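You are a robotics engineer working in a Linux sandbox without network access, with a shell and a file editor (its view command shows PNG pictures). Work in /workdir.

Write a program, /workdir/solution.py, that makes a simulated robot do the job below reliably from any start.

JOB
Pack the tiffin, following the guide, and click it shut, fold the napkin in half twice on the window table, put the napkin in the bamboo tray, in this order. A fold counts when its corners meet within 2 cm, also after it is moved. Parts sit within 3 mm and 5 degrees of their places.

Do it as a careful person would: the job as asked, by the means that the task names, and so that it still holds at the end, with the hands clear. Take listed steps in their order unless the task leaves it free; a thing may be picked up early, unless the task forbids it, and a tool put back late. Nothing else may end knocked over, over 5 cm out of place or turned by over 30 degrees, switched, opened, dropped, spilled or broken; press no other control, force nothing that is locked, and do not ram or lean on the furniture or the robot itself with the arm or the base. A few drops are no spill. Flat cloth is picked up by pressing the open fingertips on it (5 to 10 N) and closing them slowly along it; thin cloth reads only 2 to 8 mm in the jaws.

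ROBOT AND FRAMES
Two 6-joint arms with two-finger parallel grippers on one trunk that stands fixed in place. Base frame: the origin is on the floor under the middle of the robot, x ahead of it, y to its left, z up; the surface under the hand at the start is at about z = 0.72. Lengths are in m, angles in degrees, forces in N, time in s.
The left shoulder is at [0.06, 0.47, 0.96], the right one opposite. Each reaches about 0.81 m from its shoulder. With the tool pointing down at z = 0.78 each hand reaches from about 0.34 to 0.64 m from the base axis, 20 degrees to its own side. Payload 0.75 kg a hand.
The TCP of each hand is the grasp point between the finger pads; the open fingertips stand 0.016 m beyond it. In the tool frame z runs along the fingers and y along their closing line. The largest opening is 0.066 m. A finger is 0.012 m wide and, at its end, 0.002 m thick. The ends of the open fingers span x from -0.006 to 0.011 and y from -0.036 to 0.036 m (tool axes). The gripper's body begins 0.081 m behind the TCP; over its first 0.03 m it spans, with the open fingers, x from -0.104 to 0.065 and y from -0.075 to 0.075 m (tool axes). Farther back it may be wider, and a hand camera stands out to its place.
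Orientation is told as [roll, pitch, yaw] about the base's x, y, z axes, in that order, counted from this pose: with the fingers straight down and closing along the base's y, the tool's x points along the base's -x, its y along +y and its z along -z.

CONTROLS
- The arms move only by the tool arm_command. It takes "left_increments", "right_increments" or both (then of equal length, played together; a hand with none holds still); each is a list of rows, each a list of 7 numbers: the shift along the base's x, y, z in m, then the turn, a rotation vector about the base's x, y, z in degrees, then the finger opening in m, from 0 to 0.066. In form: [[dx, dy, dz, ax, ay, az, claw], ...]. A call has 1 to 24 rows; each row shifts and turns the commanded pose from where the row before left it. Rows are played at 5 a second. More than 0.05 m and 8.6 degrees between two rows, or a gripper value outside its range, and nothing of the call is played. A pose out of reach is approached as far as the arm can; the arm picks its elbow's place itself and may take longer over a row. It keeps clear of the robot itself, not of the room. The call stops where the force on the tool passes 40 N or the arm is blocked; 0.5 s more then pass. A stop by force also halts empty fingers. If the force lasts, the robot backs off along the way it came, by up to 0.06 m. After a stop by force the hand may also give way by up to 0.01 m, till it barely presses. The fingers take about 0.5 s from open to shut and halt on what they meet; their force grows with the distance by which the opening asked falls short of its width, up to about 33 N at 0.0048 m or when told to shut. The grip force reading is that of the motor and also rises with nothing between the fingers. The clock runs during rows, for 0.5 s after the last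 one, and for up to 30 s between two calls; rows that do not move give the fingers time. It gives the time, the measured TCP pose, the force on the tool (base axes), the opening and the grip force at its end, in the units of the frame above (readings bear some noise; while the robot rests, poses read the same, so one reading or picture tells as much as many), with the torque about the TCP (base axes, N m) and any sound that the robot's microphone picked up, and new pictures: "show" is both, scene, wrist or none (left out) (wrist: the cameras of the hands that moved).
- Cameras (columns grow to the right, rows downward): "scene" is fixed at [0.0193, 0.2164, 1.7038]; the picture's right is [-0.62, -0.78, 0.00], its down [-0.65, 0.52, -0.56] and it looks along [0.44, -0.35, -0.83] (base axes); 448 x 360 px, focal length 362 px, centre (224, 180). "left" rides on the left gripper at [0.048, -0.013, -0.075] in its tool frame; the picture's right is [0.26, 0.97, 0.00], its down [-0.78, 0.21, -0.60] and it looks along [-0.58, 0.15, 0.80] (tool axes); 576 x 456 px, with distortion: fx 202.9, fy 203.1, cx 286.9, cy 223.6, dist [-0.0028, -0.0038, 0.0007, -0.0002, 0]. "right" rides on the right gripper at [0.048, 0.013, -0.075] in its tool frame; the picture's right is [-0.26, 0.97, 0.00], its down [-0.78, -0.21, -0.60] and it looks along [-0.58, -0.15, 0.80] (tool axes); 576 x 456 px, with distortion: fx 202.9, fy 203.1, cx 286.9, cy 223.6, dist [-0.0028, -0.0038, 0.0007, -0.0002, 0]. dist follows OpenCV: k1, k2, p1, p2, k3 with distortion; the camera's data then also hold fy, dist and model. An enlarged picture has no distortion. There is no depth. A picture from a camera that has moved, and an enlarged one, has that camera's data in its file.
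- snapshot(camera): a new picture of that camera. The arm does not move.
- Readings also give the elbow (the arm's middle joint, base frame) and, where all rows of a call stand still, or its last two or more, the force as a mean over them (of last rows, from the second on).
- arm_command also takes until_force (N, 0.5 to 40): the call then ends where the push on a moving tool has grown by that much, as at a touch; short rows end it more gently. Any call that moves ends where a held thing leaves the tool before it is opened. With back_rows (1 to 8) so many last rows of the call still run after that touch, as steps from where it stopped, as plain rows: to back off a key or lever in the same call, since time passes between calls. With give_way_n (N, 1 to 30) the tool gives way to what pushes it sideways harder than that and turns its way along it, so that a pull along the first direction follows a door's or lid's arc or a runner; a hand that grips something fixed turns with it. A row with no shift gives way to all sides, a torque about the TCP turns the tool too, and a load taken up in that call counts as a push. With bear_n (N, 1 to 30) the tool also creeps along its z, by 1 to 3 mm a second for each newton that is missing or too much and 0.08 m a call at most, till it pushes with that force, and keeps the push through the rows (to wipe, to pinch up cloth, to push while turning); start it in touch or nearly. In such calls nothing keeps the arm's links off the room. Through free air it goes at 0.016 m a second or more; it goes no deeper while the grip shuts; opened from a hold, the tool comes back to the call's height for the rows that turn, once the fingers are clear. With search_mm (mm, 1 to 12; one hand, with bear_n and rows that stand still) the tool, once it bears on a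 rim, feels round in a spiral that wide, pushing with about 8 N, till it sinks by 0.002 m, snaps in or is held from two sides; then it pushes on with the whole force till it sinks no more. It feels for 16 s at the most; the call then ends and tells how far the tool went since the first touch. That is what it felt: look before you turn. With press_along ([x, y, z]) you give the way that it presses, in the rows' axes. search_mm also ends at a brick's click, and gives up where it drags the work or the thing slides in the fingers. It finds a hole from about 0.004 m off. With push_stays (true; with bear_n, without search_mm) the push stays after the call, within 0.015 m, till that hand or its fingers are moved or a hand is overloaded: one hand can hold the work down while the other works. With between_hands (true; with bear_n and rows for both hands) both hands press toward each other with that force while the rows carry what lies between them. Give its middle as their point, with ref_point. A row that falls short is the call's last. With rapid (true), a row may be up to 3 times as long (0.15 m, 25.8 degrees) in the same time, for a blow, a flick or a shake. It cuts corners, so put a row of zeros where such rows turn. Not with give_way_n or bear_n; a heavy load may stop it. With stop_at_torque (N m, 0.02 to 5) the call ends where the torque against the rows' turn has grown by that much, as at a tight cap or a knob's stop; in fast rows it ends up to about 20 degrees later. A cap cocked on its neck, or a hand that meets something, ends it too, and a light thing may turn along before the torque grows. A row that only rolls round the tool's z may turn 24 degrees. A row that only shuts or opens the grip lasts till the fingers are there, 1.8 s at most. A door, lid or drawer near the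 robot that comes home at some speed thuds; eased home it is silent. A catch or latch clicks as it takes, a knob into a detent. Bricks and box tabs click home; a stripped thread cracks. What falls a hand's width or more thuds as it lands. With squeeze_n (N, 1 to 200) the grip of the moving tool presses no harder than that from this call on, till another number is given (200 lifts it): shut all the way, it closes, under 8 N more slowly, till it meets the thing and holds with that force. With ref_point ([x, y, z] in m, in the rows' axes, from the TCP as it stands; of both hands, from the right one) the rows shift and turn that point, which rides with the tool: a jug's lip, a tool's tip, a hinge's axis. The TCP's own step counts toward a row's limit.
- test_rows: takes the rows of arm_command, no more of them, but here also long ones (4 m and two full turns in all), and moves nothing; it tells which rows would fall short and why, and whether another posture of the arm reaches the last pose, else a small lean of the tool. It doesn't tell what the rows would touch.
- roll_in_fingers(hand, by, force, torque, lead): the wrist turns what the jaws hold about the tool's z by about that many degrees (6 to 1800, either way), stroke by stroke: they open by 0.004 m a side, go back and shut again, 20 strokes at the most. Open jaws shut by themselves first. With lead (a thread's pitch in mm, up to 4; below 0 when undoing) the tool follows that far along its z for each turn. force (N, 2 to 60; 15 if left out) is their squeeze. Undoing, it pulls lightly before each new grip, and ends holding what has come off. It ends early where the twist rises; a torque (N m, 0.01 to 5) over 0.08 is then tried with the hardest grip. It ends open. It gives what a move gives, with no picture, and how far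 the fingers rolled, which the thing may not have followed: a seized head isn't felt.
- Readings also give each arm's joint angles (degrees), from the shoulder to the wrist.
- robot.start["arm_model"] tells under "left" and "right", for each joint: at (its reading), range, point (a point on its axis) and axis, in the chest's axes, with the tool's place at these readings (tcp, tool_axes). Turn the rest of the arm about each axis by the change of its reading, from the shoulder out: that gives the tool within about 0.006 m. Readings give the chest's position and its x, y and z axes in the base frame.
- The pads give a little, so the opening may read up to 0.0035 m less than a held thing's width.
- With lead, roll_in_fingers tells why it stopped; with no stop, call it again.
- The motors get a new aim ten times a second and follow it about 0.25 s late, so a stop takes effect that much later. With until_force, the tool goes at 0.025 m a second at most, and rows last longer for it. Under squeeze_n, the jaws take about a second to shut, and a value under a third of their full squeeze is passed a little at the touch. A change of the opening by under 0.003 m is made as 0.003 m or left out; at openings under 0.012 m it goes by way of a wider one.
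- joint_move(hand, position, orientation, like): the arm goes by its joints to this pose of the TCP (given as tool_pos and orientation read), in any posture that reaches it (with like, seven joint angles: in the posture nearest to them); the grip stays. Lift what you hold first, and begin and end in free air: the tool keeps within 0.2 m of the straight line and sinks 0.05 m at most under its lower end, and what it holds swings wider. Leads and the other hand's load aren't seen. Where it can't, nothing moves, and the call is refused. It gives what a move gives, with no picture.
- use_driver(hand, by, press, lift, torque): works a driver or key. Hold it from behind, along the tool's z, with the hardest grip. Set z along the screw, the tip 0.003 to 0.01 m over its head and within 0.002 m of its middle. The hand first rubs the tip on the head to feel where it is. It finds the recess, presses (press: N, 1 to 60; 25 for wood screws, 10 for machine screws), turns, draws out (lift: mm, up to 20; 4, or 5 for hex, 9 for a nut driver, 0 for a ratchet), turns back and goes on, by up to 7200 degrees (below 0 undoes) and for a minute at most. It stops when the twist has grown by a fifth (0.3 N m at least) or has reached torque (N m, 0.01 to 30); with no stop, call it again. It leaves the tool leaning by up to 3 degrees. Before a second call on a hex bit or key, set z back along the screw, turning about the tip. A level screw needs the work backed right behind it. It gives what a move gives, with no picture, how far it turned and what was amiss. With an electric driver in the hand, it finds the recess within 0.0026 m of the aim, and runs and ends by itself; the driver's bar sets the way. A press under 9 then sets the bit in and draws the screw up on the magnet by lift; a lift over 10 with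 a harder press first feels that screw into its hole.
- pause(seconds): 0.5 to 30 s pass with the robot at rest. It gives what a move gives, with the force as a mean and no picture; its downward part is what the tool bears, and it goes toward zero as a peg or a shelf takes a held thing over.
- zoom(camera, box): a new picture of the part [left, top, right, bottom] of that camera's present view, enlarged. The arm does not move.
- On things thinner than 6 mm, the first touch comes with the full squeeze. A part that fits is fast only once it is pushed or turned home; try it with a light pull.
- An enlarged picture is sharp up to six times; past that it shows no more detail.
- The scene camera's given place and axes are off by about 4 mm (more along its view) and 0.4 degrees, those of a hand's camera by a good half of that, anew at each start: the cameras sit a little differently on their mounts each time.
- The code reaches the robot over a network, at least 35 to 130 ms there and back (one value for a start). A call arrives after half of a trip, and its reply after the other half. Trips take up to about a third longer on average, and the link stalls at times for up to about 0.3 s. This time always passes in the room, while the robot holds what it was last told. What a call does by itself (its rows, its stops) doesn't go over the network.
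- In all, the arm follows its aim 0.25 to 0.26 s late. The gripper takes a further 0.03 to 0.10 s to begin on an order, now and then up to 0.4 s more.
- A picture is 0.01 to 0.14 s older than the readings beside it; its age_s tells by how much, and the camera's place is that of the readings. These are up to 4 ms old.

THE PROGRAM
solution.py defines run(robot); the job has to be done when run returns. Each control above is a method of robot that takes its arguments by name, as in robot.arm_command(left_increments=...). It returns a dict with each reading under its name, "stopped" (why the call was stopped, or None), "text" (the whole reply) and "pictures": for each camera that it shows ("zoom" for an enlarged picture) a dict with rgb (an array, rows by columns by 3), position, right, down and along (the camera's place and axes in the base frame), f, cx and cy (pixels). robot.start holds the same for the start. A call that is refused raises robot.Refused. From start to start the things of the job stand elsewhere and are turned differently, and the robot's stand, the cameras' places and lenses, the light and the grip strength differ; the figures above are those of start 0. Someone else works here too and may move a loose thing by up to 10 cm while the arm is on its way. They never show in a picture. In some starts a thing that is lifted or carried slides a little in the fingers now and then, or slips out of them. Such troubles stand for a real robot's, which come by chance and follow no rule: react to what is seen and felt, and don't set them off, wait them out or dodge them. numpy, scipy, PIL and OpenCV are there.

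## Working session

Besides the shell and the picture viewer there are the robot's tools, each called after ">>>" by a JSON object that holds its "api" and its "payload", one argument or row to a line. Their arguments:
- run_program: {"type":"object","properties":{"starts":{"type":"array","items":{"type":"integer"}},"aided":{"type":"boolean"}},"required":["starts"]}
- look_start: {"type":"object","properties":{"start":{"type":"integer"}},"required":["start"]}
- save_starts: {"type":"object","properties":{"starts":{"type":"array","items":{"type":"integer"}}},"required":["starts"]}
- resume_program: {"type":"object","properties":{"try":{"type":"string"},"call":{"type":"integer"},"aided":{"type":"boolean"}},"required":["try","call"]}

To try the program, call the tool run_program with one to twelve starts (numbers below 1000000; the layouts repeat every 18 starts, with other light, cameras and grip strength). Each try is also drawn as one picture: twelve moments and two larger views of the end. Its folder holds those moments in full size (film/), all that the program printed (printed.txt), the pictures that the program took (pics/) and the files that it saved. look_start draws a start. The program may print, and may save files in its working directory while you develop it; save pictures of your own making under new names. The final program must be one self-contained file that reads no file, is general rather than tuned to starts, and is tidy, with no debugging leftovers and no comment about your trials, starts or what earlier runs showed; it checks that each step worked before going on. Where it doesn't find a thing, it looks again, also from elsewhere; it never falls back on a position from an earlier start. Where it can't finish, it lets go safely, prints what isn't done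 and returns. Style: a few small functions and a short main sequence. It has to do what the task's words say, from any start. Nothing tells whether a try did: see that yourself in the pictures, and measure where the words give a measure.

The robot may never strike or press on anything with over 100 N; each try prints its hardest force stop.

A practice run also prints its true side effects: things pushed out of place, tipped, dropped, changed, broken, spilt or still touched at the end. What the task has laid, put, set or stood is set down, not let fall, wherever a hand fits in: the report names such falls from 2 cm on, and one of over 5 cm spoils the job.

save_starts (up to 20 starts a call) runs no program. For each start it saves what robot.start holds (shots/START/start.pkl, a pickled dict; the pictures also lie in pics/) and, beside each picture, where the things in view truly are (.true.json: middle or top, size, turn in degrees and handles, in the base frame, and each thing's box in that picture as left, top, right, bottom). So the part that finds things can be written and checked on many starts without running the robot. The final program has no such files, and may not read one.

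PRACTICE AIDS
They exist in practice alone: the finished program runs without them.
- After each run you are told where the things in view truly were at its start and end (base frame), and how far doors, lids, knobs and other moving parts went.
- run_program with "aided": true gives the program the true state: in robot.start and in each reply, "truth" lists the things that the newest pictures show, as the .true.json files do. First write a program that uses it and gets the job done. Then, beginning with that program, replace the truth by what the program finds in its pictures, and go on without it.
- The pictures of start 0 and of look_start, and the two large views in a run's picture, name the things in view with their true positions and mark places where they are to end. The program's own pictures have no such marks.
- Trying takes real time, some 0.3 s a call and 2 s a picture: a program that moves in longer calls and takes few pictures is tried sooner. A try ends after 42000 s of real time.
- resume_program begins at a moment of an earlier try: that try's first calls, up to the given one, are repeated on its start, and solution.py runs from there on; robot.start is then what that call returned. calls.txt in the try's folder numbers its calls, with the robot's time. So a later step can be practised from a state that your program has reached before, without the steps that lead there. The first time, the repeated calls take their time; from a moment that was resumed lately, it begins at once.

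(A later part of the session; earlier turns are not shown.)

>>> {"api": "resume_program", "payload": {
  "try": "198_start257",
  "call": 602,
  "aided": true
}}

```text
start 257: the program ran to its end; ended at 823 s after 92 calls; force stops 0; side effects: none; picture: runs/223_start257/film.png
truly, at the start (base frame, m): yellow rice tin middle [0.549, -0.444, 0.752], turned -105.0 degrees; roti roll middle [0.294, -0.465, 0.739], turned 0.0 degrees; roti roll middle [0.353, -0.445, 0.739], turned -95.0 degrees; roti roll middle [0.414, -0.465, 0.739], turned 0.0 degrees; laddoo sweet middle [0.514, -0.217, 0.747], turned 164.0 degrees; laddoo sweet middle [0.501, -0.33, 0.747], turned -90.0 degrees; laddoo sweet middle [0.569, -0.255, 0.747], turned -90.0 degrees; laddoo sweet middle [0.599, -0.312, 0.747], turned -76.0 degrees; red tiffin tin middle [0.335, -0.602, 0.752], turned -90.0 degrees; green tiffin tin middle [0.42, -0.728, 0.755], turned -90.0 degrees; tiffin lid middle [0.52, -0.615, 0.744], turned -90.0 degrees; napkin middle [0.371, 0.098, 0.72], its own corners [[0.254, 0.249, 0.721], [0.221, -0.009, 0.721], [0.481, -0.046, 0.721], [0.514, 0.212, 0.722]], 100% lying open; tray top [0.367, -0.292, 0.733], turned -90.0 degrees; bamboo tray middle [0.367, -0.292, 0.739], turned -90.0 degrees; blue board middle [0.435, -0.49, 0.724], turned -90.0 degrees
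truly, at the end (base frame, m): yellow rice tin middle [0.55, -0.445, 0.752], turned -105.0 degrees; red tiffin tin middle [0.55, -0.445, 0.792], turned -91.0 degrees; green tiffin tin middle [0.55, -0.445, 0.835], turned -90.0 degrees; tiffin lid middle [0.55, -0.445, 0.871], turned -90.0 degrees; napkin middle [0.36, 0.162, 0.725], its own corners [[0.443, 0.131, 0.723], [0.437, 0.146, 0.721], [0.443, 0.141, 0.721], [0.445, 0.13, 0.722]], 26% lying open; tray top [0.367, -0.292, 0.733], turned -90.0 degrees; bamboo tray middle [0.367, -0.292, 0.739], turned -90.0 degrees
face 1.8 [15,13] stub [21, 19] back [[1,3],[10,3]] end 8 w8.6 far [445,149] -57 d98 far [446,147] -59 d76 far [447,147] -59 d44 moved [1,-4] b17 set [[-7,0,22],[-7,1,21]] up [[12,-4,2],[14,-3,1]] 
  F2 [[12,-4,2],[14,-3,1]] MAX 18
```

>>> {"api": "resume_program", "payload": {
  "try": "181_start220",
  "call": 539,
  "aided": true
}}

```text
start 220: the program ran to its end; ended at 769 s after 87 calls; force stops 0; side effects: none; picture: runs/224_start220/film.png
truly, at the start (base frame, m): yellow rice tin middle [0.528, -0.429, 0.752], turned -90.0 degrees; roti roll middle [0.309, -0.409, 0.739], turned 97.0 degrees; roti roll middle [0.431, -0.532, 0.739], turned -172.0 degrees; roti roll middle [0.412, -0.43, 0.739], turned 0.0 degrees; laddoo sweet middle [0.498, -0.219, 0.747], turned -90.0 degrees; laddoo sweet middle [0.498, -0.294, 0.747], turned -90.0 degrees; laddoo sweet middle [0.593, -0.217, 0.747], turned 163.0 degrees; laddoo sweet middle [0.593, -0.297, 0.747], turned -177.0 degrees; red tiffin tin middle [0.333, -0.567, 0.752], turned -90.0 degrees; green tiffin tin middle [0.419, -0.693, 0.755], turned -90.0 degrees; tiffin lid middle [0.518, -0.579, 0.744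], turned -90.0 degrees; napkin middle [0.361, 0.124, 0.72], its own corners [[0.215, 0.247, 0.721], [0.236, -0.013, 0.721], [0.498, 0.005, 0.721], [0.477, 0.264, 0.722]], 100% lying open; window table top [0.605, -0.45, 0.72], turned -90.0 degrees; tray top [0.364, -0.257, 0.733], turned -90.0 degrees; bamboo tray middle [0.364, -0.257, 0.739], turned -90.0 degrees; blue board middle [0.433, -0.455, 0.724], turned -90.0 degrees
truly, at the end (base frame, m): yellow rice tin middle [0.534, -0.427, 0.752], turned -90.0 degrees; red tiffin tin middle [0.534, -0.427, 0.792], turned -87.0 degrees; green tiffin tin middle [0.534, -0.427, 0.835], turned -90.0 degrees; tiffin lid middle [0.534, -0.427, 0.871], turned -90.0 degrees; napkin middle [0.393, 0.143, 0.724], its own corners [[0.479, 0.138, 0.724], [0.471, 0.142, 0.721], [0.479, 0.138, 0.721], [0.481, 0.14, 0.723]], 27% lying open; window table top [0.605, -0.45, 0.72], turned -90.0 degrees; tray top [0.364, -0.257, 0.733], turned -90.0 degrees; bamboo tray middle [0.364, -0.257, 0.739], turned -90.0 degrees
face 1.9 [13,11] stub [17, 15] back [[1,4],[7,4]] end 4 w2.2 far [474,154] -50 d118 far [477,152] -49 d77 far [478,151] -49 d42 moved [-1,-9] b11 set [[-16,2,17],[-16,5,17]] up [[4,2,3],[4,5,2]] 
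  F2 [[4,2,3],[4,5,2]] MAX 10
```

>>> {"api": "resume_program", "payload": {
  "try": "171_start70",
  "call": 538,
  "aided": true
}}

```text
start 70: the program ran to its end; ended at 749 s after 89 calls; force stops 0; side effects: none; picture: runs/225_start70/film.png
truly, at the start (base frame, m): yellow rice tin middle [0.526, -0.457, 0.752], turned -180.0 degrees; roti roll middle [0.296, -0.444, 0.739], turned 0.0 degrees; roti roll middle [0.356, -0.445, 0.739], turned 0.0 degrees; roti roll middle [0.41, -0.428, 0.739], turned 27.0 degrees; laddoo sweet middle [0.54, -0.228, 0.747], turned -100.0 degrees; laddoo sweet middle [0.504, -0.311, 0.747], turned -90.0 degrees; laddoo sweet middle [0.596, -0.217, 0.747], turned 10.0 degrees; laddoo sweet middle [0.562, -0.353, 0.747], turned -152.0 degrees; red tiffin tin middle [0.336, -0.582, 0.752], turned -90.0 degrees; green tiffin tin middle [0.42, -0.708, 0.755], turned -90.0 degrees; tiffin lid middle [0.52, -0.596, 0.744], turned -90.0 degrees; napkin middle [0.43, 0.123, 0.72], its own corners [[0.311, 0.272, 0.721], [0.281, 0.014, 0.721], [0.542, -0.019, 0.721], [0.572, 0.239, 0.722]], 100% lying open; window table top [0.605, -0.45, 0.72], turned -90.0 degrees; tray top [0.37, -0.272, 0.733], turned -90.0 degrees; blue board middle [0.436, -0.47, 0.724], turned -90.0 degrees; bamboo tray middle [0.37, -0.272, 0.739], turned -90.0 degrees
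truly, at the end (base frame, m): yellow rice tin middle [0.53, -0.456, 0.752], turned -179.0 degrees; red tiffin tin middle [0.53, -0.456, 0.792], turned -88.0 degrees; green tiffin tin middle [0.53, -0.456, 0.835], turned -88.0 degrees; tiffin lid middle [0.53, -0.456, 0.871], turned -94.0 degrees; napkin middle [0.37, 0.154, 0.725], its own corners [[0.451, 0.149, 0.723], [0.441, 0.15, 0.72], [0.463, 0.154, 0.721], [0.462, 0.14, 0.722]], 29% lying open; window table top [0.605, -0.45, 0.72], turned -90.0 degrees; tray top [0.37, -0.272, 0.733], turned -90.0 degrees; bamboo tray middle [0.37, -0.272, 0.739], turned -90.0 degrees
face 1.9 [6,11] stub [11, 13] back [[1,-1],[13,20]] end -9 w2.6 far [455,150] -53 d97 far [455,150] -52 d74 far [455,150] -52 d43 moved [5,-2] b15 set [[-9,0,16],[-6,1,20]] up [[2,-3,3],[16,1,2]] 
  F2 [[2,-3,3],[16,1,2]] MAX 23
```

```bash
cd /workdir; cp old/70_napkin_V.py src/70_napkin.py && python3 - <<'E'
p='src/70_napkin.py'; s=open(p).read()
def rep(a,b):
    global s
    assert s.count(a)==1,a
    s=s.replace(a,b)
rep("""    ends = {right: (beside(goal, SECOND_WAY, 0.23, 0.075), hand_pose(np.pi / 2, 0.1, np.pi / 2)),
            left: (beside(goal, SECOND_WAY, STUB + BEND, INSET), hand""","""    held = beside(goal, SECOND_WAY, STUB + BEND, INSET)
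    ends = {right: (held + 0.99 * turn((SECOND_WAY - way) * UP) @ (right.tip - left.tip), hand_pose(np.pi / 2, 0.1, np.pi / 2)),
            left: (held, hand""")
open(p,'w').write(s)
E
grep -n "^def run" -A22 runs/163_start48/solution.py | cut -c1-220; grep -n "^def run" -A14 runs/172_start69/solution.py | cut -c1-220; tail -3 runs/163_start48/calls.txt
```

```text
1969:def run(robot):
1970-    d=Dev(robot); L,R=d.L,d.R; hooks(d)
1971-    try:
1972-        park(L)
1973-        if DRY: park(R); near=float(os.environ.get('NEAR',.21)); bench=Bench(R,P(near+.22,-.47,0)); bench.things=[Thing('tray',P(*eval(os.environ.get('TRAY','.36,-.28')),.749),0)]; globals().update(inspect=lambda b,
1974-        else:
1975-            bench,views=take_stock(R); calibrate_both(L,bench,views); d.board=bench.board; near=bench.board[0]-TABLE_EDGE; print('near %.3f'%near,end=' ')
1976-        fetch_napkin(L,R,fold_napkin(L,R,near),near); stow_napkin(bench)
1977-        for A in (L,R): retire(A)
1978-    except Trouble as e: print('TROUBLE',e)
1979-    finally: d.save()
1965:def run(robot):
1966-    d=Dev(robot); L,R=d.L,d.R; hooks(d)
1967-    try:
1968-        park(L)
1969-        if DRY: park(R); near=float(os.environ.get('NEAR',.21)); bench=Bench(R,P(near+.22,-.47,0)); bench.things=[Thing('tray',P(*eval(os.environ.get('TRAY','.36,-.28')),.749),0)]; globals().update(inspect=lambda b,
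1970-        else:
1971-            bench,views=take_stock(R); calibrate_both(L,bench,views); d.board=bench.board; near=bench.board[0]-TABLE_EDGE; print('near %.3f'%near,end=' ')
1972-        fetch_napkin(L,R,fold_napkin(L,R,near),near); stow_napkin(bench)
1973-        for A in (L,R): retire(A)
1974-    except Trouble as e: print('TROUBLE',e)
1975-    finally: d.save()
271 430.2 s arm_command
272 431.1 s arm_command
273 433.5 s arm_command
```

```bash
cd /workdir && cat > t89.py <<'E'
def run(robot):
    open('/workdir/var.txt').read(); d=Dev(robot); L,R=d.L,d.R; hooks(d)
    inner=draw_back
    def drawn(*a): inner(*a); d.look(R)
    globals().update(draw_back=drawn)
    try:
        park(L); bench,views=take_stock(R); calibrate_both(L,bench,views); d.board=bench.board; near=bench.board[0]-TABLE_EDGE
        fold_napkin(L,R,near)
    except Trouble as e: print('TROUBLE',e)
    finally: d.save()
E
grep -n "def corners" -A4 t_common.py t_tif.py t_h.py | cut -c1-200; grep -n "def note" -A8 t_common.py | cut -c1-200; cat t_common.py t_h.py t_tif.py t89.py > t.py && ./build.sh t.py
```

```text
t_common.py:46:def corners(d):
t_common.py-47-    return np.array(d.true('napkin')[0]['own_corners'])
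t_common.py-48-def nap(d,tag=''):
t_common.py-49-    if not d.true('napkin'): return
t_common.py-50-    o=d.true('napkin')[0]; print('   nap',tag,(np.array(o['own_corners'])*1e3).round().astype(int).tolist(),o['top_z'],o['lies_open'])
21:    def note(s,r):
22-        new=r.get('truth',[]); s.T=[o for o in s.T if o['name'] not in [n['name'] for n in new]]+new
23-    def look(s,arm=None,tag=''):
24-        arm=arm or s.R; r=s.robot.snapshot(camera=arm.side); s.note(r); s.log.append(dict(tag=tag,side=arm.side,q=arm.q.copy(),width=arm.width,pic=r['pictures'][arm.side],truth=r.get('truth'))); re
25-    def scene(s,P=None,half=0.1):
26-        if P is None: r=s.robot.snapshot(camera='scene')
27-        else:
28-            s.sv=v=View(s.robot.snapshot(camera='scene')['pictures']['scene']) if not hasattr(s,'sv') else s.sv; u=v.project(np.array(P)); h=half*v.f/np.linalg.norm(v.pos-P)
29-            r=s.robot.zoom(camera='scene',box=[max(0,u[0]-h*1.25),max(0,u[1]-h),min(448,u[0]+h*1.25),min(360,u[1]+h)])
```

>>> {"api": "run_program", "payload": {
  "starts": [70,220,231,257,260,66,68,72,74,79,82,83],
  "aided": true
}}

```text
start 70: the program ran to its end; ended at 281 s after 190 calls; force stops 0; side effects: none; picture: runs/226_start70/film.png
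truly, at the start (base frame, m): yellow rice tin middle [0.526, -0.457, 0.752], turned -180.0 degrees; roti roll middle [0.296, -0.444, 0.739], turned 0.0 degrees; roti roll middle [0.356, -0.445, 0.739], turned 0.0 degrees; roti roll middle [0.41, -0.428, 0.739], turned 27.0 degrees; laddoo sweet middle [0.54, -0.228, 0.747], turned -100.0 degrees; laddoo sweet middle [0.504, -0.311, 0.747], turned -90.0 degrees; laddoo sweet middle [0.596, -0.217, 0.747], turned 10.0 degrees; laddoo sweet middle [0.562, -0.353, 0.747], turned -152.0 degrees; red tiffin tin middle [0.336, -0.582, 0.752], turned -90.0 degrees; green tiffin tin middle [0.42, -0.708, 0.755], turned -90.0 degrees; tiffin lid middle [0.52, -0.596, 0.744], turned -90.0 degrees; napkin middle [0.43, 0.123, 0.72], its own corners [[0.311, 0.272, 0.721], [0.281, 0.014, 0.721], [0.542, -0.019, 0.721], [0.572, 0.239, 0.722]], 100% lying open; window table top [0.605, -0.45, 0.72], turned -90.0 degrees; tray top [0.37, -0.272, 0.733], turned -90.0 degrees; blue board middle [0.436, -0.47, 0.724], turned -90.0 degrees; bamboo tray middle [0.37, -0.272, 0.739], turned -90.0 degrees
truly, at the end (base frame, m): yellow rice tin middle [0.526, -0.457, 0.752], turned -180.0 degrees; roti roll middle [0.296, -0.444, 0.739], turned 0.0 degrees; roti roll middle [0.356, -0.445, 0.739], turned 0.0 degrees; roti roll middle [0.41, -0.428, 0.739], turned 27.0 degrees; laddoo sweet middle [0.54, -0.228, 0.747], turned -100.0 degrees; laddoo sweet middle [0.504, -0.311, 0.747], turned -90.0 degrees; laddoo sweet middle [0.596, -0.217, 0.747], turned 10.0 degrees; laddoo sweet middle [0.562, -0.353, 0.747], turned -152.0 degrees; red tiffin tin middle [0.336, -0.582, 0.752], turned -90.0 degrees; green tiffin tin middle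 [0.42, -0.708, 0.755], turned -90.0 degrees; tiffin lid middle [0.52, -0.596, 0.744], turned -90.0 degrees; napkin middle [0.356, 0.148, 0.724], its own corners [[0.435, 0.114, 0.723], [0.433, 0.118, 0.721], [0.436, 0.113, 0.722], [0.435, 0.11, 0.722]], 27% lying open; window table top [0.605, -0.45, 0.72], turned -90.0 degrees; tray top [0.37, -0.272, 0.733], turned -90.0 degrees; bamboo tray middle [0.37, -0.272, 0.739], turned -90.0 degrees; blue board middle [0.436, -0.47, 0.724], turned -90.0 degrees
box [437,124] -6 [263,258] l-2r-1 w 1.9 1.9 <l-1,36,n0> <r-1,31,n0> hang [-2,-6] 
  F1 [[2,0],[1,1]]
box [131,261] table 300 1.0 10 slid [-10,5] face 1.9 [16,15] back [[2,-1],[7,0]] end -12 w2.2 far [432,140] -61 d104 far [436,124] -70 d91 far [436,124] -70 d45 moved [-2,-2] b15 set [[-11,0,20],[-10,1,21]] up [[2,0,1],[5,-1,0]] 
  F2 [[2,0,1],[5,-1,0]] MAX 8
box [358,150] 110 [129,132]

start 220: the program ran to its end; ended at 292 s after 190 calls; force stops 0; side effects: none; picture: runs/226_start220/film.png
truly, at the start (base frame, m): yellow rice tin middle [0.528, -0.429, 0.752], turned -90.0 degrees; roti roll middle [0.309, -0.409, 0.739], turned 97.0 degrees; roti roll middle [0.431, -0.532, 0.739], turned -172.0 degrees; roti roll middle [0.412, -0.43, 0.739], turned 0.0 degrees; laddoo sweet middle [0.498, -0.219, 0.747], turned -90.0 degrees; laddoo sweet middle [0.498, -0.294, 0.747], turned -90.0 degrees; laddoo sweet middle [0.593, -0.217, 0.747], turned 163.0 degrees; laddoo sweet middle [0.593, -0.297, 0.747], turned -177.0 degrees; red tiffin tin middle [0.333, -0.567, 0.752], turned -90.0 degrees; green tiffin tin middle [0.419, -0.693, 0.755], turned -90.0 degrees; tiffin lid middle [0.518, -0.579, 0.744], turned -90.0 degrees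; napkin middle [0.361, 0.124, 0.72], its own corners [[0.215, 0.247, 0.721], [0.236, -0.013, 0.721], [0.498, 0.005, 0.721], [0.477, 0.264, 0.722]], 100% lying open; window table top [0.605, -0.45, 0.72], turned -90.0 degrees; tray top [0.364, -0.257, 0.733], turned -90.0 degrees; bamboo tray middle [0.364, -0.257, 0.739], turned -90.0 degrees; blue board middle [0.433, -0.455, 0.724], turned -90.0 degrees
truly, at the end (base frame, m): yellow rice tin middle [0.528, -0.429, 0.752], turned -90.0 degrees; roti roll middle [0.309, -0.409, 0.739], turned 97.0 degrees; roti roll middle [0.431, -0.532, 0.739], turned -172.0 degrees; roti roll middle [0.412, -0.43, 0.739], turned 0.0 degrees; laddoo sweet middle [0.498, -0.219, 0.747], turned -90.0 degrees; laddoo sweet middle [0.498, -0.294, 0.747], turned -90.0 degrees; laddoo sweet middle [0.593, -0.217, 0.747], turned 163.0 degrees; laddoo sweet middle [0.593, -0.297, 0.747], turned -177.0 degrees; red tiffin tin middle [0.333, -0.567, 0.752], turned -90.0 degrees; green tiffin tin middle [0.419, -0.693, 0.755], turned -90.0 degrees; tiffin lid middle [0.518, -0.579, 0.744], turned -90.0 degrees; napkin middle [0.357, 0.155, 0.724], its own corners [[0.44, 0.124, 0.722], [0.439, 0.129, 0.721], [0.441, 0.13, 0.722], [0.436, 0.12, 0.722]], 27% lying open; window table top [0.605, -0.45, 0.72], turned -90.0 degrees; tray top [0.364, -0.257, 0.733], turned -90.0 degrees; bamboo tray middle [0.364, -0.257, 0.739], turned -90.0 degrees; blue board middle [0.433, -0.455, 0.724], turned -90.0 degrees
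box [366,125] 4 [251,255] l+1r-1 w 2.2 2.5 <l-0,34,n0> <r-2,32,n0> hang [-1,-7] 
  F1 [[0,-3],[-1,1]]
box [132,261] table 300 0.5 8 slid [-11,5] face 1.9 [16,17] back [[2,-2],[0,2]] end -9 w1.9 far [428,144] -59 d94 far [429,142] -61 d80 far [429,141] -61 d45 moved [-1,-2] b19 set [[-13,2,17],[-12,-2,19]] up [[5,-3,0],[6,-8,0]] 
  F2 [[5,-3,0],[6,-8,0]] MAX 11
box [356,157] 114 [129,133]

start 231: the program ran to its end; ended at 349 s after 236 calls; force stops 0; side effects: none; picture: runs/226_start231/film.png
truly, at the start (base frame, m): yellow rice tin middle [0.58, -0.415, 0.752], turned -90.0 degrees; roti roll middle [0.344, -0.415, 0.739], turned 0.0 degrees; roti roll middle [0.404, -0.443, 0.739], turned 84.0 degrees; roti roll middle [0.464, -0.415, 0.739], turned 0.0 degrees; laddoo sweet middle [0.631, -0.101, 0.737], turned -37.0 degrees; laddoo sweet middle [0.551, -0.28, 0.747], turned -90.0 degrees; laddoo sweet middle [0.547, -0.199, 0.747], turned -94.0 degrees; laddoo sweet middle [0.606, -0.213, 0.747], turned -109.0 degrees; red tiffin tin middle [0.385, -0.552, 0.752], turned -90.0 degrees; green tiffin tin middle [0.47, -0.678, 0.755], turned -90.0 degrees; tiffin lid middle [0.57, -0.565, 0.744], turned -90.0 degrees; napkin middle [0.506, 0.154, 0.72], its own corners [[0.379, 0.296, 0.721], [0.364, 0.037, 0.721], [0.626, 0.018, 0.721], [0.641, 0.277, 0.722]], 100% lying open; tray top [0.41, -0.215, 0.733], turned 88.0 degrees; bamboo tray middle [0.41, -0.215, 0.739], turned 88.0 degrees; blue board middle [0.485, -0.44, 0.724], turned -90.0 degrees
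truly, at the end (base frame, m): yellow rice tin middle [0.58, -0.415, 0.752], turned -90.0 degrees; roti roll middle [0.344, -0.415, 0.739], turned 0.0 degrees; roti roll middle [0.404, -0.443, 0.739], turned 84.0 degrees; roti roll middle [0.464, -0.415, 0.739], turned 0.0 degrees; laddoo sweet middle [0.631, -0.101, 0.737], turned -37.0 degrees; laddoo sweet middle [0.551, -0.28, 0.747], turned -90.0 degrees; laddoo sweet middle [0.547, -0.199, 0.747], turned -94.0 degrees; laddoo sweet middle [0.606, -0.213, 0.747], turned -109.0 degrees; red tiffin tin middle [0.385, -0.552, 0.752], turned -90.0 degrees; green tiffin tin middle [0.47, -0.678, 0.755], turned -90.0 degrees; tiffin lid middle [0.57, -0.565, 0.744], turned -90.0 degrees; napkin middle [0.401, 0.157, 0.724], its own corners [[0.473, 0.118, 0.729], [0.468, 0.118, 0.721], [0.474, 0.106, 0.721], [0.476, 0.105, 0.723]], 28% lying open; window table top [0.655, -0.4, 0.72], turned -90.0 degrees; tray top [0.409, -0.217, 0.733], turned 89.0 degrees; bamboo tray middle [0.409, -0.217, 0.739], turned 89.0 degrees; blue board middle [0.485, -0.44, 0.724], turned -90.0 degrees
box [507,153] -3 [262,257] box [427,80] -3 [256,260] l-1r-3 r+1 w 2.4 2.4 <l-2,36,n0> <r-1,31,n0> hang [-2,-5] 
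  F1 [[0,0],[0,3]]
box [133,262] table 349 0.5 10 slid [-3,6] face 2.0 [20,20] back [[1,0],[8,2]] end -3 w2.0 far [471,148] -58 d116 far [476,127] -71 d97 far [475,127] -71 d45 moved [-7,-15] b6 set [[-23,8,17],[-21,9,22]] up [[-5,4,8],[8,2,2]] 
  F2 [[-5,4,8],[8,2,2]] MAX 15
box [401,157] 190 [136,134]

start 257: the program ran to its end; ended at 293 s after 199 calls; force stops 0; side effects: none; picture: runs/226_start257/film.png
truly, at the start (base frame, m): yellow rice tin middle [0.549, -0.444, 0.752], turned -105.0 degrees; roti roll middle [0.294, -0.465, 0.739], turned 0.0 degrees; roti roll middle [0.353, -0.445, 0.739], turned -95.0 degrees; roti roll middle [0.414, -0.465, 0.739], turned 0.0 degrees; laddoo sweet middle [0.514, -0.217, 0.747], turned 164.0 degrees; laddoo sweet middle [0.501, -0.33, 0.747], turned -90.0 degrees; laddoo sweet middle [0.569, -0.255, 0.747], turned -90.0 degrees; laddoo sweet middle [0.599, -0.312, 0.747], turned -76.0 degrees; red tiffin tin middle [0.335, -0.602, 0.752], turned -90.0 degrees; green tiffin tin middle [0.42, -0.728, 0.755], turned -90.0 degrees; tiffin lid middle [0.52, -0.615, 0.744], turned -90.0 degrees; napkin middle [0.371, 0.098, 0.72], its own corners [[0.254, 0.249, 0.721], [0.221, -0.009, 0.721], [0.481, -0.046, 0.721], [0.514, 0.212, 0.722]], 100% lying open; tray top [0.367, -0.292, 0.733], turned -90.0 degrees; bamboo tray middle [0.367, -0.292, 0.739], turned -90.0 degrees; blue board middle [0.435, -0.49, 0.724], turned -90.0 degrees
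truly, at the end (base frame, m): yellow rice tin middle [0.549, -0.444, 0.752], turned -105.0 degrees; roti roll middle [0.294, -0.465, 0.739], turned 0.0 degrees; roti roll middle [0.353, -0.445, 0.739], turned -95.0 degrees; roti roll middle [0.414, -0.465, 0.739], turned 0.0 degrees; laddoo sweet middle [0.514, -0.217, 0.747], turned 164.0 degrees; laddoo sweet middle [0.501, -0.33, 0.747], turned -90.0 degrees; laddoo sweet middle [0.569, -0.255, 0.747], turned -90.0 degrees; laddoo sweet middle [0.599, -0.312, 0.747], turned -76.0 degrees; red tiffin tin middle [0.335, -0.602, 0.752], turned -90.0 degrees; green tiffin tin middle [0.42, -0.728, 0.755], turned -90.0 degrees; tiffin lid middle [0.52, -0.615, 0.744], turned -90.0 degrees; napkin middle [0.42, 0.144, 0.725], its own corners [[0.491, 0.092, 0.723], [0.491, 0.098, 0.721], [0.492, 0.097, 0.722], [0.488, 0.088, 0.723]], 26% lying open; window table top [0.605, -0.45, 0.72], turned -90.0 degrees; tray top [0.367, -0.292, 0.733], turned -90.0 degrees; bamboo tray middle [0.367, -0.292, 0.739], turned -90.0 degrees; blue board middle [0.435, -0.49, 0.724], turned -90.0 degrees
box [378,102] -7 [258,256] l-1r-1 w 2.9 2.2 <l-1,34,n0> <r+0,32,n0> hang [-3,-5] 
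  F1 [[0,-1],[-1,1]]
box [132,260] table 301 0.5 6 slid [-7,0] face 2.2 [17,17] back [[2,0],[-1,2]] end -4 w6.8 far [479,159] -55 d111 far [490,125] -73 d110 far [491,106] -73 d65 moved [5,-5] b-4 set [[-23,0,23],[-22,-3,25]] up [[5,-2,1],[8,-6,1]] 
  F2 [[5,-2,1],[8,-6,1]] MAX 11
box [426,148] 187 [132,130]

start 260: the program ran to its end; ended at 294 s after 199 calls; force stops 0; side effects: none; picture: runs/226_start260/film.png
truly, at the start (base frame, m): yellow rice tin middle [0.53, -0.465, 0.752], turned -90.0 degrees; roti roll middle [0.286, -0.484, 0.739], turned 3.0 degrees; roti roll middle [0.354, -0.465, 0.739], turned 0.0 degrees; roti roll middle [0.414, -0.465, 0.739], turned 0.0 degrees; laddoo sweet middle [0.456, -0.22, 0.747], turned -20.0 degrees; laddoo sweet middle [0.501, -0.33, 0.747], turned -90.0 degrees; laddoo sweet middle [0.566, -0.212, 0.747], turned 37.0 degrees; laddoo sweet middle [0.534, -0.274, 0.747], turned 173.0 degrees; red tiffin tin middle [0.335, -0.602, 0.752], turned -90.0 degrees; green tiffin tin middle [0.42, -0.728, 0.755], turned -90.0 degrees; tiffin lid middle [0.52, -0.615, 0.744], turned -90.0 degrees; napkin middle [0.398, 0.098, 0.72], its own corners [[0.26, 0.229, 0.721], [0.266, -0.031, 0.721], [0.529, -0.029, 0.721], [0.523, 0.231, 0.722]], 100% lying open; window table top [0.605, -0.45, 0.72], turned -90.0 degrees; tray top [0.314, -0.304, 0.733], turned -88.0 degrees; bamboo tray middle [0.314, -0.304, 0.739], turned -88.0 degrees; blue board middle [0.435, -0.49, 0.724], turned -90.0 degrees
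truly, at the end (base frame, m): yellow rice tin middle [0.53, -0.465, 0.752], turned -90.0 degrees; roti roll middle [0.286, -0.484, 0.739], turned 3.0 degrees; roti roll middle [0.354, -0.465, 0.739], turned 0.0 degrees; roti roll middle [0.414, -0.465, 0.739], turned 0.0 degrees; laddoo sweet middle [0.456, -0.22, 0.747], turned -20.0 degrees; laddoo sweet middle [0.501, -0.33, 0.747], turned -90.0 degrees; laddoo sweet middle [0.566, -0.212, 0.747], turned 37.0 degrees; laddoo sweet middle [0.534, -0.274, 0.747], turned 173.0 degrees; red tiffin tin middle [0.335, -0.602, 0.752], turned -90.0 degrees; green tiffin tin middle [0.42, -0.728, 0.755], turned -90.0 degrees; tiffin lid middle [0.52, -0.615, 0.744], turned -90.0 degrees; napkin middle [0.386, 0.154, 0.725], its own corners [[0.472, 0.143, 0.723], [0.47, 0.141, 0.721], [0.471, 0.141, 0.722], [0.473, 0.138, 0.722]], 27% lying open; window table top [0.605, -0.45, 0.72], turned -90.0 degrees; tray top [0.314, -0.304, 0.733], turned -88.0 degrees; bamboo tray middle [0.314, -0.304, 0.739], turned -88.0 degrees; blue board middle [0.435, -0.49, 0.724], turned -90.0 degrees
box [411,97] 2 [259,259] hov [[-8,-2]] l-1r+2 w 3.7 2.2 <l-1,34,n0> <r+0,34,n0> hang [-3,-4] 
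  F1 [[1,1],[-1,1]]
box [132,260] table 299 0.0 17 slid [-11,6] face 1.9 [18,18] back [[2,-1],[0,1]] end -10 w1.9 far [476,138] -54 d126 far [466,136] -63 d74 far [466,135] -63 d47 moved [-1,-2] b11 set [[-17,-2,21],[-16,-3,23]] up [[-1,2,1],[4,1,0]] 
  F2 [[-1,2,1],[4,1,0]] MAX 5
box [392,153] 124 [129,134]

start 66: the program ran to its end; ended at 309 s after 196 calls; force stops 0; side effects: none; picture: runs/226_start66/film.png
truly, at the start (base frame, m): yellow rice tin middle [0.53, -0.465, 0.752], turned -90.0 degrees; roti roll middle [0.294, -0.465, 0.739], turned 0.0 degrees; roti roll middle [0.354, -0.465, 0.739], turned 0.0 degrees; roti roll middle [0.414, -0.465, 0.739], turned 0.0 degrees; laddoo sweet middle [0.501, -0.255, 0.747], turned -90.0 degrees; laddoo sweet middle [0.501, -0.33, 0.747], turned -90.0 degrees; laddoo sweet middle [0.558, -0.212, 0.747], turned 65.0 degrees; laddoo sweet middle [0.587, -0.304, 0.747], turned -101.0 degrees; red tiffin tin middle [0.335, -0.602, 0.752], turned -90.0 degrees; green tiffin tin middle [0.42, -0.728, 0.755], turned -90.0 degrees; tiffin lid middle [0.52, -0.615, 0.744], turned -90.0 degrees; napkin middle [0.392, 0.16, 0.72], its own corners [[0.261, 0.299, 0.721], [0.253, 0.039, 0.721], [0.516, 0.027, 0.721], [0.524, 0.287, 0.722]], 100% lying open; tray top [0.367, -0.292, 0.733], turned -90.0 degrees; blue board middle [0.435, -0.49, 0.724], turned -90.0 degrees; bamboo tray middle [0.367, -0.292, 0.739], turned -90.0 degrees
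truly, at the end (base frame, m): yellow rice tin middle [0.53, -0.465, 0.752], turned -90.0 degrees; roti roll middle [0.294, -0.465, 0.739], turned 0.0 degrees; roti roll middle [0.354, -0.465, 0.739], turned 0.0 degrees; roti roll middle [0.414, -0.465, 0.739], turned 0.0 degrees; laddoo sweet middle [0.501, -0.255, 0.747], turned -90.0 degrees; laddoo sweet middle [0.501, -0.33, 0.747], turned -90.0 degrees; laddoo sweet middle [0.558, -0.212, 0.747], turned 65.0 degrees; laddoo sweet middle [0.587, -0.304, 0.747], turned -101.0 degrees; red tiffin tin middle [0.335, -0.602, 0.752], turned -90.0 degrees; green tiffin tin middle [0.42, -0.728, 0.755], turned -90.0 degrees; tiffin lid middle [0.52, -0.615, 0.744], turned -90.0 degrees; napkin middle [0.367, 0.128, 0.727], its own corners [[0.443, 0.121, 0.75], [0.448, 0.119, 0.721], [0.451, 0.121, 0.721], [0.441, 0.117, 0.749]], 25% lying open; window table top [0.605, -0.45, 0.72], turned -90.0 degrees; tray top [0.367, -0.292, 0.733], turned -90.0 degrees; bamboo tray middle [0.367, -0.292, 0.739], turned -90.0 degrees; blue board middle [0.435, -0.49, 0.724], turned -90.0 degrees
box [402,161] -2 [259,255] l-3r-1 w 2.3 2.3 <l-0,34,n0> <r-1,33,n0> hang [-2,-6] 
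  F1 [[0,-1],[0,2]]
box [132,259] table 302 0.5 13 slid [-7,2] face 1.9 [16,16] back [[1,0],[1,2]] end -6 w2.3 far [445,141] -54 d106 far [446,141] -55 d78 far [445,141] -55 d45 moved [7,-8] b16 set [[-22,3,19],[-20,-1,22]] up [[-5,-5,29],[-2,-9,28]] 
  F2 [[-5,-5,29],[-2,-9,28]] MAX 30
box [377,129] 126 [119,134]

start 68: the program ran to its end; ended at 333 s after 214 calls; force stops 0; side effects: none; picture: runs/226_start68/film.png
truly, at the start (base frame, m): yellow rice tin middle [0.58, -0.415, 0.752], turned -90.0 degrees; roti roll middle [0.344, -0.415, 0.739], turned 0.0 degrees; roti roll middle [0.401, -0.389, 0.739], turned -39.0 degrees; roti roll middle [0.464, -0.415, 0.739], turned 0.0 degrees; laddoo sweet middle [0.551, -0.205, 0.747], turned -90.0 degrees; laddoo sweet middle [0.551, -0.28, 0.747], turned -90.0 degrees; laddoo sweet middle [0.622, -0.187, 0.747], turned -172.0 degrees; laddoo sweet middle [0.607, -0.252, 0.747], turned 122.0 degrees; red tiffin tin middle [0.385, -0.552, 0.752], turned -90.0 degrees; green tiffin tin middle [0.47, -0.678, 0.755], turned -90.0 degrees; tiffin lid middle [0.57, -0.565, 0.744], turned -90.0 degrees; napkin middle [0.516, 0.141, 0.72], its own corners [[0.357, 0.246, 0.721], [0.407, -0.009, 0.721], [0.666, 0.039, 0.721], [0.615, 0.294, 0.722]], 100% lying open; window table top [0.655, -0.4, 0.72], turned -90.0 degrees; tray top [0.417, -0.242, 0.733], turned -90.0 degrees; blue board middle [0.485, -0.44, 0.724], turned -90.0 degrees; bamboo tray middle [0.417, -0.242, 0.739], turned -90.0 degrees
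truly, at the end (base frame, m): yellow rice tin middle [0.58, -0.415, 0.752], turned -90.0 degrees; roti roll middle [0.344, -0.415, 0.739], turned 0.0 degrees; roti roll middle [0.401, -0.389, 0.739], turned -39.0 degrees; roti roll middle [0.464, -0.415, 0.739], turned 0.0 degrees; laddoo sweet middle [0.551, -0.205, 0.747], turned -90.0 degrees; laddoo sweet middle [0.551, -0.28, 0.747], turned -90.0 degrees; laddoo sweet middle [0.622, -0.187, 0.747], turned -172.0 degrees; laddoo sweet middle [0.607, -0.252, 0.747], turned 122.0 degrees; red tiffin tin middle [0.385, -0.552, 0.752], turned -90.0 degrees; green tiffin tin middle [0.47, -0.678, 0.755], turned -90.0 degrees; tiffin lid middle [0.57, -0.565, 0.744], turned -90.0 degrees; napkin middle [0.412, 0.148, 0.726], its own corners [[0.495, 0.117, 0.722], [0.491, 0.124, 0.721], [0.494, 0.119, 0.722], [0.492, 0.113, 0.722]], 27% lying open; window table top [0.655, -0.4, 0.72], turned -90.0 degrees; tray top [0.417, -0.242, 0.733], turned -90.0 degrees; bamboo tray middle [0.417, -0.242, 0.739], turned -90.0 degrees; blue board middle [0.485, -0.44, 0.724], turned -90.0 degrees
box [521,140] 11 [270,256] box [426,81] 8 [258,257] hov [[-8,-2]] l-1r+0 w 3.4 2.2 <l-3,36,n0> <r+1,30,n0> hang [-3,-5] 
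  F1 [[4,0],[3,2]]
box [132,261] table 352 1.0 6 slid [-9,3] face 1.9 [20,17] back [[1,0],[4,1]] end 5 w1.9 far [488,137] -53 d138 far [484,129] -67 d80 far [485,126] -67 d48 moved [2,-4] b4 set [[-17,0,24],[-17,-4,25]] up [[5,1,0],[8,-4,0]] 
  F2 [[5,1,0],[8,-4,0]] MAX 11
box [412,152] 113 [127,134]

start 72: the program ran to its end; ended at 289 s after 197 calls; force stops 0; side effects: none; picture: runs/226_start72/film.png
truly, at the start (base frame, m): yellow rice tin middle [0.53, -0.465, 0.752], turned -90.0 degrees; roti roll middle [0.294, -0.465, 0.739], turned 0.0 degrees; roti roll middle [0.437, -0.562, 0.739], turned -176.0 degrees; roti roll middle [0.414, -0.465, 0.739], turned 0.0 degrees; laddoo sweet middle [0.501, -0.255, 0.747], turned -90.0 degrees; laddoo sweet middle [0.496, -0.31, 0.747], turned 172.0 degrees; laddoo sweet middle [0.563, -0.206, 0.747], turned -82.0 degrees; laddoo sweet middle [0.587, -0.339, 0.747], turned 156.0 degrees; red tiffin tin middle [0.335, -0.602, 0.752], turned -90.0 degrees; green tiffin tin middle [0.42, -0.728, 0.755], turned -90.0 degrees; tiffin lid middle [0.52, -0.615, 0.744], turned -90.0 degrees; napkin middle [0.421, 0.065, 0.72], its own corners [[0.334, 0.235, 0.721], [0.253, -0.012, 0.721], [0.502, -0.097, 0.721], [0.582, 0.15, 0.722]], 100% lying open; tray top [0.367, -0.292, 0.733], turned -90.0 degrees; bamboo tray middle [0.367, -0.292, 0.739], turned -90.0 degrees; blue board middle [0.435, -0.49, 0.724], turned -90.0 degrees
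truly, at the end (base frame, m): yellow rice tin middle [0.53, -0.465, 0.752], turned -90.0 degrees; roti roll middle [0.294, -0.465, 0.739], turned 0.0 degrees; roti roll middle [0.437, -0.562, 0.739], turned -176.0 degrees; roti roll middle [0.414, -0.465, 0.739], turned 0.0 degrees; laddoo sweet middle [0.501, -0.255, 0.747], turned -90.0 degrees; laddoo sweet middle [0.496, -0.31, 0.747], turned 172.0 degrees; laddoo sweet middle [0.563, -0.206, 0.747], turned -82.0 degrees; laddoo sweet middle [0.587, -0.339, 0.747], turned 156.0 degrees; red tiffin tin middle [0.335, -0.602, 0.752], turned -90.0 degrees; green tiffin tin middle [0.42, -0.728, 0.755], turned -90.0 degrees; tiffin lid middle [0.52, -0.615, 0.744], turned -90.0 degrees; napkin middle [0.346, 0.158, 0.724], its own corners [[0.432, 0.13, 0.721], [0.429, 0.144, 0.721], [0.43, 0.144, 0.722], [0.43, 0.126, 0.721]], 26% lying open; window table top [0.605, -0.45, 0.72], turned -90.0 degrees; tray top [0.367, -0.292, 0.733], turned -90.0 degrees; bamboo tray middle [0.367, -0.292, 0.739], turned -90.0 degrees; blue board middle [0.435, -0.49, 0.724], turned -90.0 degrees
box [429,64] -18 [263,259] l-3r-1 w 2.2 2.0 <l+0,35,n0> <r-1,33,n0> hang [-3,-7] 
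  F1 [[0,-3],[0,1]]
box [132,260] table 299 0.0 17 slid [-8,6] face 2.0 [16,16] back [[3,-2],[1,1]] end -12 w2.0 far [421,143] -60 d96 far [422,141] -62 d79 far [424,138] -62 d48 moved [0,-2] b19 set [[-13,1,20],[-11,-3,21]] up [[14,-4,-1],[16,-8,-1]] 
  F2 [[14,-4,-1],[16,-8,-1]] MAX 18
box [351,158] 116 [128,135]

start 74: the program ran to its end; ended at 345 s after 246 calls; force stops 0; side effects: none; picture: runs/226_start74/film.png
truly, at the start (base frame, m): yellow rice tin middle [0.575, -0.418, 0.752], turned -91.0 degrees; roti roll middle [0.344, -0.376, 0.739], turned 93.0 degrees; roti roll middle [0.358, -0.438, 0.739], turned -47.0 degrees; roti roll middle [0.462, -0.429, 0.739], turned -76.0 degrees; laddoo sweet middle [0.642, -0.199, 0.747], turned -9.0 degrees; laddoo sweet middle [0.55, -0.282, 0.747], turned -91.0 degrees; laddoo sweet middle [0.647, -0.094, 0.736], turned -139.0 degrees; laddoo sweet middle [0.645, -0.27, 0.747], turned 7.0 degrees; red tiffin tin middle [0.377, -0.55, 0.752], turned -91.0 degrees; green tiffin tin middle [0.459, -0.678, 0.755], turned -91.0 degrees; tiffin lid middle [0.561, -0.568, 0.744], turned -91.0 degrees; napkin middle [0.445, 0.134, 0.72], its own corners [[0.276, 0.224, 0.721], [0.351, -0.025, 0.721], [0.604, 0.047, 0.721], [0.529, 0.296, 0.722]], 100% lying open; tray top [0.417, -0.241, 0.733], turned -91.0 degrees; blue board middle [0.48, -0.441, 0.724], turned -91.0 degrees; bamboo tray middle [0.417, -0.241, 0.739], turned -91.0 degrees
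truly, at the end (base frame, m): yellow rice tin middle [0.575, -0.418, 0.752], turned -91.0 degrees; roti roll middle [0.344, -0.376, 0.739], turned 93.0 degrees; roti roll middle [0.358, -0.438, 0.739], turned -47.0 degrees; roti roll middle [0.462, -0.429, 0.739], turned -76.0 degrees; laddoo sweet middle [0.642, -0.199, 0.747], turned -9.0 degrees; laddoo sweet middle [0.55, -0.282, 0.747], turned -91.0 degrees; laddoo sweet middle [0.647, -0.094, 0.736], turned -139.0 degrees; laddoo sweet middle [0.645, -0.27, 0.747], turned 7.0 degrees; red tiffin tin middle [0.377, -0.55, 0.752], turned -91.0 degrees; green tiffin tin middle [0.459, -0.678, 0.755], turned -91.0 degrees; tiffin lid middle [0.561, -0.568, 0.744], turned -91.0 degrees; napkin middle [0.4, 0.131, 0.724], its own corners [[0.479, 0.112, 0.723], [0.484, 0.101, 0.721], [0.486, 0.101, 0.722], [0.478, 0.105, 0.723]], 28% lying open; window table top [0.655, -0.4, 0.72], turned -90.0 degrees; tray top [0.417, -0.241, 0.733], turned -91.0 degrees; bamboo tray middle [0.417, -0.241, 0.739], turned -91.0 degrees; blue board middle [0.48, -0.441, 0.724], turned -91.0 degrees
box [447,135] 17 [257,258] box [431,81] 13 [259,259] l+2r-4 r+2 w 2.7 3.0 <l-1,31,n0> <r-0,32,n0> hang [-5,-4] 
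  F1 [[-1,-2],[-1,4]]
box [132,259] table 351 1.0 9 slid [-10,4] face 2.1 [16,16] back [[1,-2],[0,4]] end -6 w2.4 far [468,146] -54 d119 far [475,133] -68 d89 far [478,120] -68 d60 moved [7,-15] b4 set [[-33,0,21],[-32,-7,25]] up [[-12,-1,1],[-6,-5,1]] 
  F2 [[-12,-1,1],[-6,-5,1]] MAX 13
box [402,130] 118 [135,133]

start 79: the program ran to its end; ended at 315 s after 221 calls; force stops 0; side effects: none; picture: runs/226_start79/film.png
truly, at the start (base frame, m): yellow rice tin middle [0.525, -0.463, 0.752], turned -90.0 degrees; roti roll middle [0.289, -0.462, 0.739], turned 0.0 degrees; roti roll middle [0.339, -0.478, 0.739], turned -157.0 degrees; roti roll middle [0.409, -0.462, 0.739], turned 0.0 degrees; laddoo sweet middle [0.497, -0.253, 0.747], turned -90.0 degrees; laddoo sweet middle [0.497, -0.328, 0.747], turned -90.0 degrees; laddoo sweet middle [0.565, -0.253, 0.747], turned -90.0 degrees; laddoo sweet middle [0.565, -0.328, 0.747], turned -90.0 degrees; red tiffin tin middle [0.329, -0.599, 0.752], turned -90.0 degrees; green tiffin tin middle [0.414, -0.725, 0.755], turned -90.0 degrees; tiffin lid middle [0.514, -0.613, 0.744], turned -90.0 degrees; napkin middle [0.403, 0.103, 0.72], its own corners [[0.305, 0.267, 0.721], [0.24, 0.015, 0.721], [0.494, -0.054, 0.721], [0.559, 0.198, 0.722]], 100% lying open; window table top [0.605, -0.45, 0.72], turned -90.0 degrees; tray top [0.363, -0.289, 0.733], turned -90.0 degrees; bamboo tray middle [0.363, -0.289, 0.739], turned -90.0 degrees; blue board middle [0.43, -0.488, 0.724], turned -90.0 degrees
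truly, at the end (base frame, m): yellow rice tin middle [0.525, -0.463, 0.752], turned -90.0 degrees; roti roll middle [0.289, -0.462, 0.739], turned 0.0 degrees; roti roll middle [0.339, -0.478, 0.739], turned -157.0 degrees; roti roll middle [0.409, -0.462, 0.739], turned 0.0 degrees; laddoo sweet middle [0.497, -0.253, 0.747], turned -90.0 degrees; laddoo sweet middle [0.497, -0.328, 0.747], turned -90.0 degrees; laddoo sweet middle [0.565, -0.253, 0.747], turned -90.0 degrees; laddoo sweet middle [0.565, -0.328, 0.747], turned -90.0 degrees; red tiffin tin middle [0.329, -0.599, 0.752], turned -90.0 degrees; green tiffin tin middle [0.414, -0.725, 0.755], turned -90.0 degrees; tiffin lid middle [0.514, -0.613, 0.744], turned -90.0 degrees; napkin middle [0.369, 0.146, 0.724], its own corners [[0.457, 0.145, 0.722], [0.455, 0.141, 0.721], [0.454, 0.143, 0.721], [0.454, 0.135, 0.723]], 27% lying open; window table top [0.605, -0.45, 0.72], turned -90.0 degrees; tray top [0.363, -0.289, 0.733], turned -90.0 degrees; bamboo tray middle [0.363, -0.289, 0.739], turned -90.0 degrees; blue board middle [0.43, -0.488, 0.724], turned -90.0 degrees
box [410,103] -15 [259,258] l-4r+2 l+7 l+2 w 2.0 2.3 <l-0,33,n0> <r-0,32,n0> hang [-3,-10] 
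  F1 [[-1,-4],[-3,0]]
box [133,258] table 298 0.0 21 slid [-9,5] face 2.0 [13,15] back [[1,-4],[-2,0]] end -10 w2.2 far [437,139] -55 d109 far [437,138] -55 d77 far [437,140] -55 d44 moved [2,-2] b19 set [[-13,-3,15],[-9,-6,21]] up [[-1,4,1],[5,-4,2]] 
  F2 [[-1,4,1],[5,-4,2]] MAX 10
box [373,147] 129 [125,133]

start 82: the program ran to its end; ended at 408 s after 299 calls; force stops 0; side effects: none; picture: runs/226_start82/film.png
truly, at the start (base frame, m): yellow rice tin middle [0.535, -0.452, 0.752], turned -88.0 degrees; roti roll middle [0.299, -0.459, 0.739], turned 2.0 degrees; roti roll middle [0.359, -0.457, 0.739], turned 2.0 degrees; roti roll middle [0.406, -0.439, 0.739], turned 9.0 degrees; laddoo sweet middle [0.5, -0.243, 0.747], turned -88.0 degrees; laddoo sweet middle [0.512, -0.302, 0.747], turned 120.0 degrees; laddoo sweet middle [0.584, -0.214, 0.747], turned -130.0 degrees; laddoo sweet middle [0.574, -0.297, 0.747], turned 79.0 degrees; red tiffin tin middle [0.343, -0.595, 0.752], turned -88.0 degrees; green tiffin tin middle [0.432, -0.718, 0.755], turned -88.0 degrees; tiffin lid middle [0.529, -0.603, 0.744], turned -88.0 degrees; napkin middle [0.437, 0.136, 0.72], its own corners [[0.295, 0.264, 0.721], [0.307, 0.004, 0.721], [0.57, 0.013, 0.721], [0.558, 0.272, 0.722]], 100% lying open; tray top [0.367, -0.284, 0.733], turned -88.0 degrees; bamboo tray middle [0.367, -0.284, 0.739], turned -88.0 degrees; blue board middle [0.44, -0.48, 0.724], turned -88.0 degrees
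truly, at the end (base frame, m): yellow rice tin middle [0.535, -0.452, 0.752], turned -88.0 degrees; roti roll middle [0.299, -0.459, 0.739], turned 2.0 degrees; roti roll middle [0.359, -0.457, 0.739], turned 2.0 degrees; roti roll middle [0.406, -0.439, 0.739], turned 9.0 degrees; laddoo sweet middle [0.5, -0.243, 0.747], turned -88.0 degrees; laddoo sweet middle [0.512, -0.302, 0.747], turned 120.0 degrees; laddoo sweet middle [0.584, -0.214, 0.747], turned -130.0 degrees; laddoo sweet middle [0.574, -0.297, 0.747], turned 79.0 degrees; red tiffin tin middle [0.343, -0.595, 0.752], turned -88.0 degrees; green tiffin tin middle [0.432, -0.718, 0.755], turned -88.0 degrees; tiffin lid middle [0.529, -0.603, 0.744], turned -88.0 degrees; napkin middle [0.371, 0.15, 0.725], its own corners [[0.456, 0.154, 0.723], [0.453, 0.158, 0.721], [0.459, 0.153, 0.721], [0.46, 0.15, 0.722]], 27% lying open; window table top [0.605, -0.45, 0.72], turned -90.0 degrees; tray top [0.367, -0.284, 0.733], turned -88.0 degrees; bamboo tray middle [0.367, -0.284, 0.739], turned -88.0 degrees; blue board middle [0.44, -0.48, 0.724], turned -88.0 degrees
box [445,131] 1 [262,260] l-2r+5 r-5 r+3 w 2.5 2.8 <l-3,35,n0> <r-4,19,n0> r+0 w 2.1 <r-6,21,n0> r-5 r+0 w 2.9 <r-6,25,n0> hang [-1,-4] 
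  F1 [[3,1],[2,2]]
box [132,263] table 295 0.0 9 slid [-5,2] face 2.0 [15,13] back [[1,1],[3,2]] end 7 w1.8 far [461,152] -55 d113 far [462,152] -55 d78 far [462,151] -55 d46 moved [3,-2] b15 set [[-12,-2,19],[-11,-3,21]] up [[1,-1,2],[7,0,1]] 
  F2 [[1,-1,2],[7,0,1]] MAX 11
box [378,148] 136 [130,136]

start 83: the program ran to its end; ended at 311 s after 215 calls; force stops 0; side effects: none; picture: runs/226_start83/film.png
truly, at the start (base frame, m): yellow rice tin middle [0.526, -0.451, 0.752], turned -93.0 degrees; roti roll middle [0.298, -0.412, 0.739], turned 3.0 degrees; roti roll middle [0.35, -0.441, 0.739], turned -3.0 degrees; roti roll middle [0.411, -0.468, 0.739], turned -149.0 degrees; laddoo sweet middle [0.513, -0.22, 0.747], turned 91.0 degrees; laddoo sweet middle [0.508, -0.284, 0.747], turned -31.0 degrees; laddoo sweet middle [0.577, -0.244, 0.747], turned -93.0 degrees; laddoo sweet middle [0.572, -0.319, 0.747], turned -93.0 degrees; red tiffin tin middle [0.323, -0.577, 0.752], turned -93.0 degrees; green tiffin tin middle [0.401, -0.708, 0.755], turned -93.0 degrees; tiffin lid middle [0.507, -0.601, 0.744], turned -93.0 degrees; napkin middle [0.433, 0.131, 0.72], its own corners [[0.308, 0.275, 0.721], [0.289, 0.016, 0.721], [0.551, -0.006, 0.721], [0.57, 0.253, 0.722]], 100% lying open; window table top [0.605, -0.45, 0.72], turned -90.0 degrees; tray top [0.373, -0.269, 0.733], turned -93.0 degrees; bamboo tray middle [0.373, -0.269, 0.739], turned -93.0 degrees; blue board middle [0.429, -0.471, 0.724], turned -93.0 degrees
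truly, at the end (base frame, m): yellow rice tin middle [0.526, -0.451, 0.752], turned -93.0 degrees; roti roll middle [0.298, -0.412, 0.739], turned 3.0 degrees; roti roll middle [0.35, -0.441, 0.739], turned -3.0 degrees; roti roll middle [0.411, -0.468, 0.739], turned -149.0 degrees; laddoo sweet middle [0.513, -0.22, 0.747], turned 91.0 degrees; laddoo sweet middle [0.508, -0.284, 0.747], turned -31.0 degrees; laddoo sweet middle [0.577, -0.244, 0.747], turned -93.0 degrees; laddoo sweet middle [0.572, -0.319, 0.747], turned -93.0 degrees; red tiffin tin middle [0.323, -0.577, 0.752], turned -93.0 degrees; green tiffin tin middle [0.401, -0.708, 0.755], turned -93.0 degrees; tiffin lid middle [0.507, -0.601, 0.744], turned -93.0 degrees; napkin middle [0.368, 0.147, 0.725], its own corners [[0.455, 0.142, 0.723], [0.451, 0.138, 0.721], [0.454, 0.141, 0.721], [0.454, 0.134, 0.723]], 26% lying open; window table top [0.605, -0.45, 0.72], turned -90.0 degrees; tray top [0.373, -0.269, 0.733], turned -93.0 degrees; bamboo tray middle [0.373, -0.269, 0.739], turned -93.0 degrees; blue board middle [0.429, -0.471, 0.724], turned -93.0 degrees
box [443,127] -5 [267,259] l-1r+2 w 2.3 2.0 <l-2,35,n0> <r-1,31,n0> hang [-1,-4] 
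  F1 [[0,0],[-1,5]]
box [133,260] table 295 0.0 15 slid [-11,6] face 2.0 [14,16] back [[1,0],[-2,3]] end 23 w0.4 end 19 w2.0 far [450,146] -54 d108 far [450,146] -55 d78 far [449,147] -55 d45 moved [2,0] b17 set [[-12,-1,23],[-10,-3,24]] up [[-1,3,2],[5,-2,2]] 
  F2 [[-1,3,2],[5,-2,2]] MAX 8
box [375,142] 128 [129,136]
```

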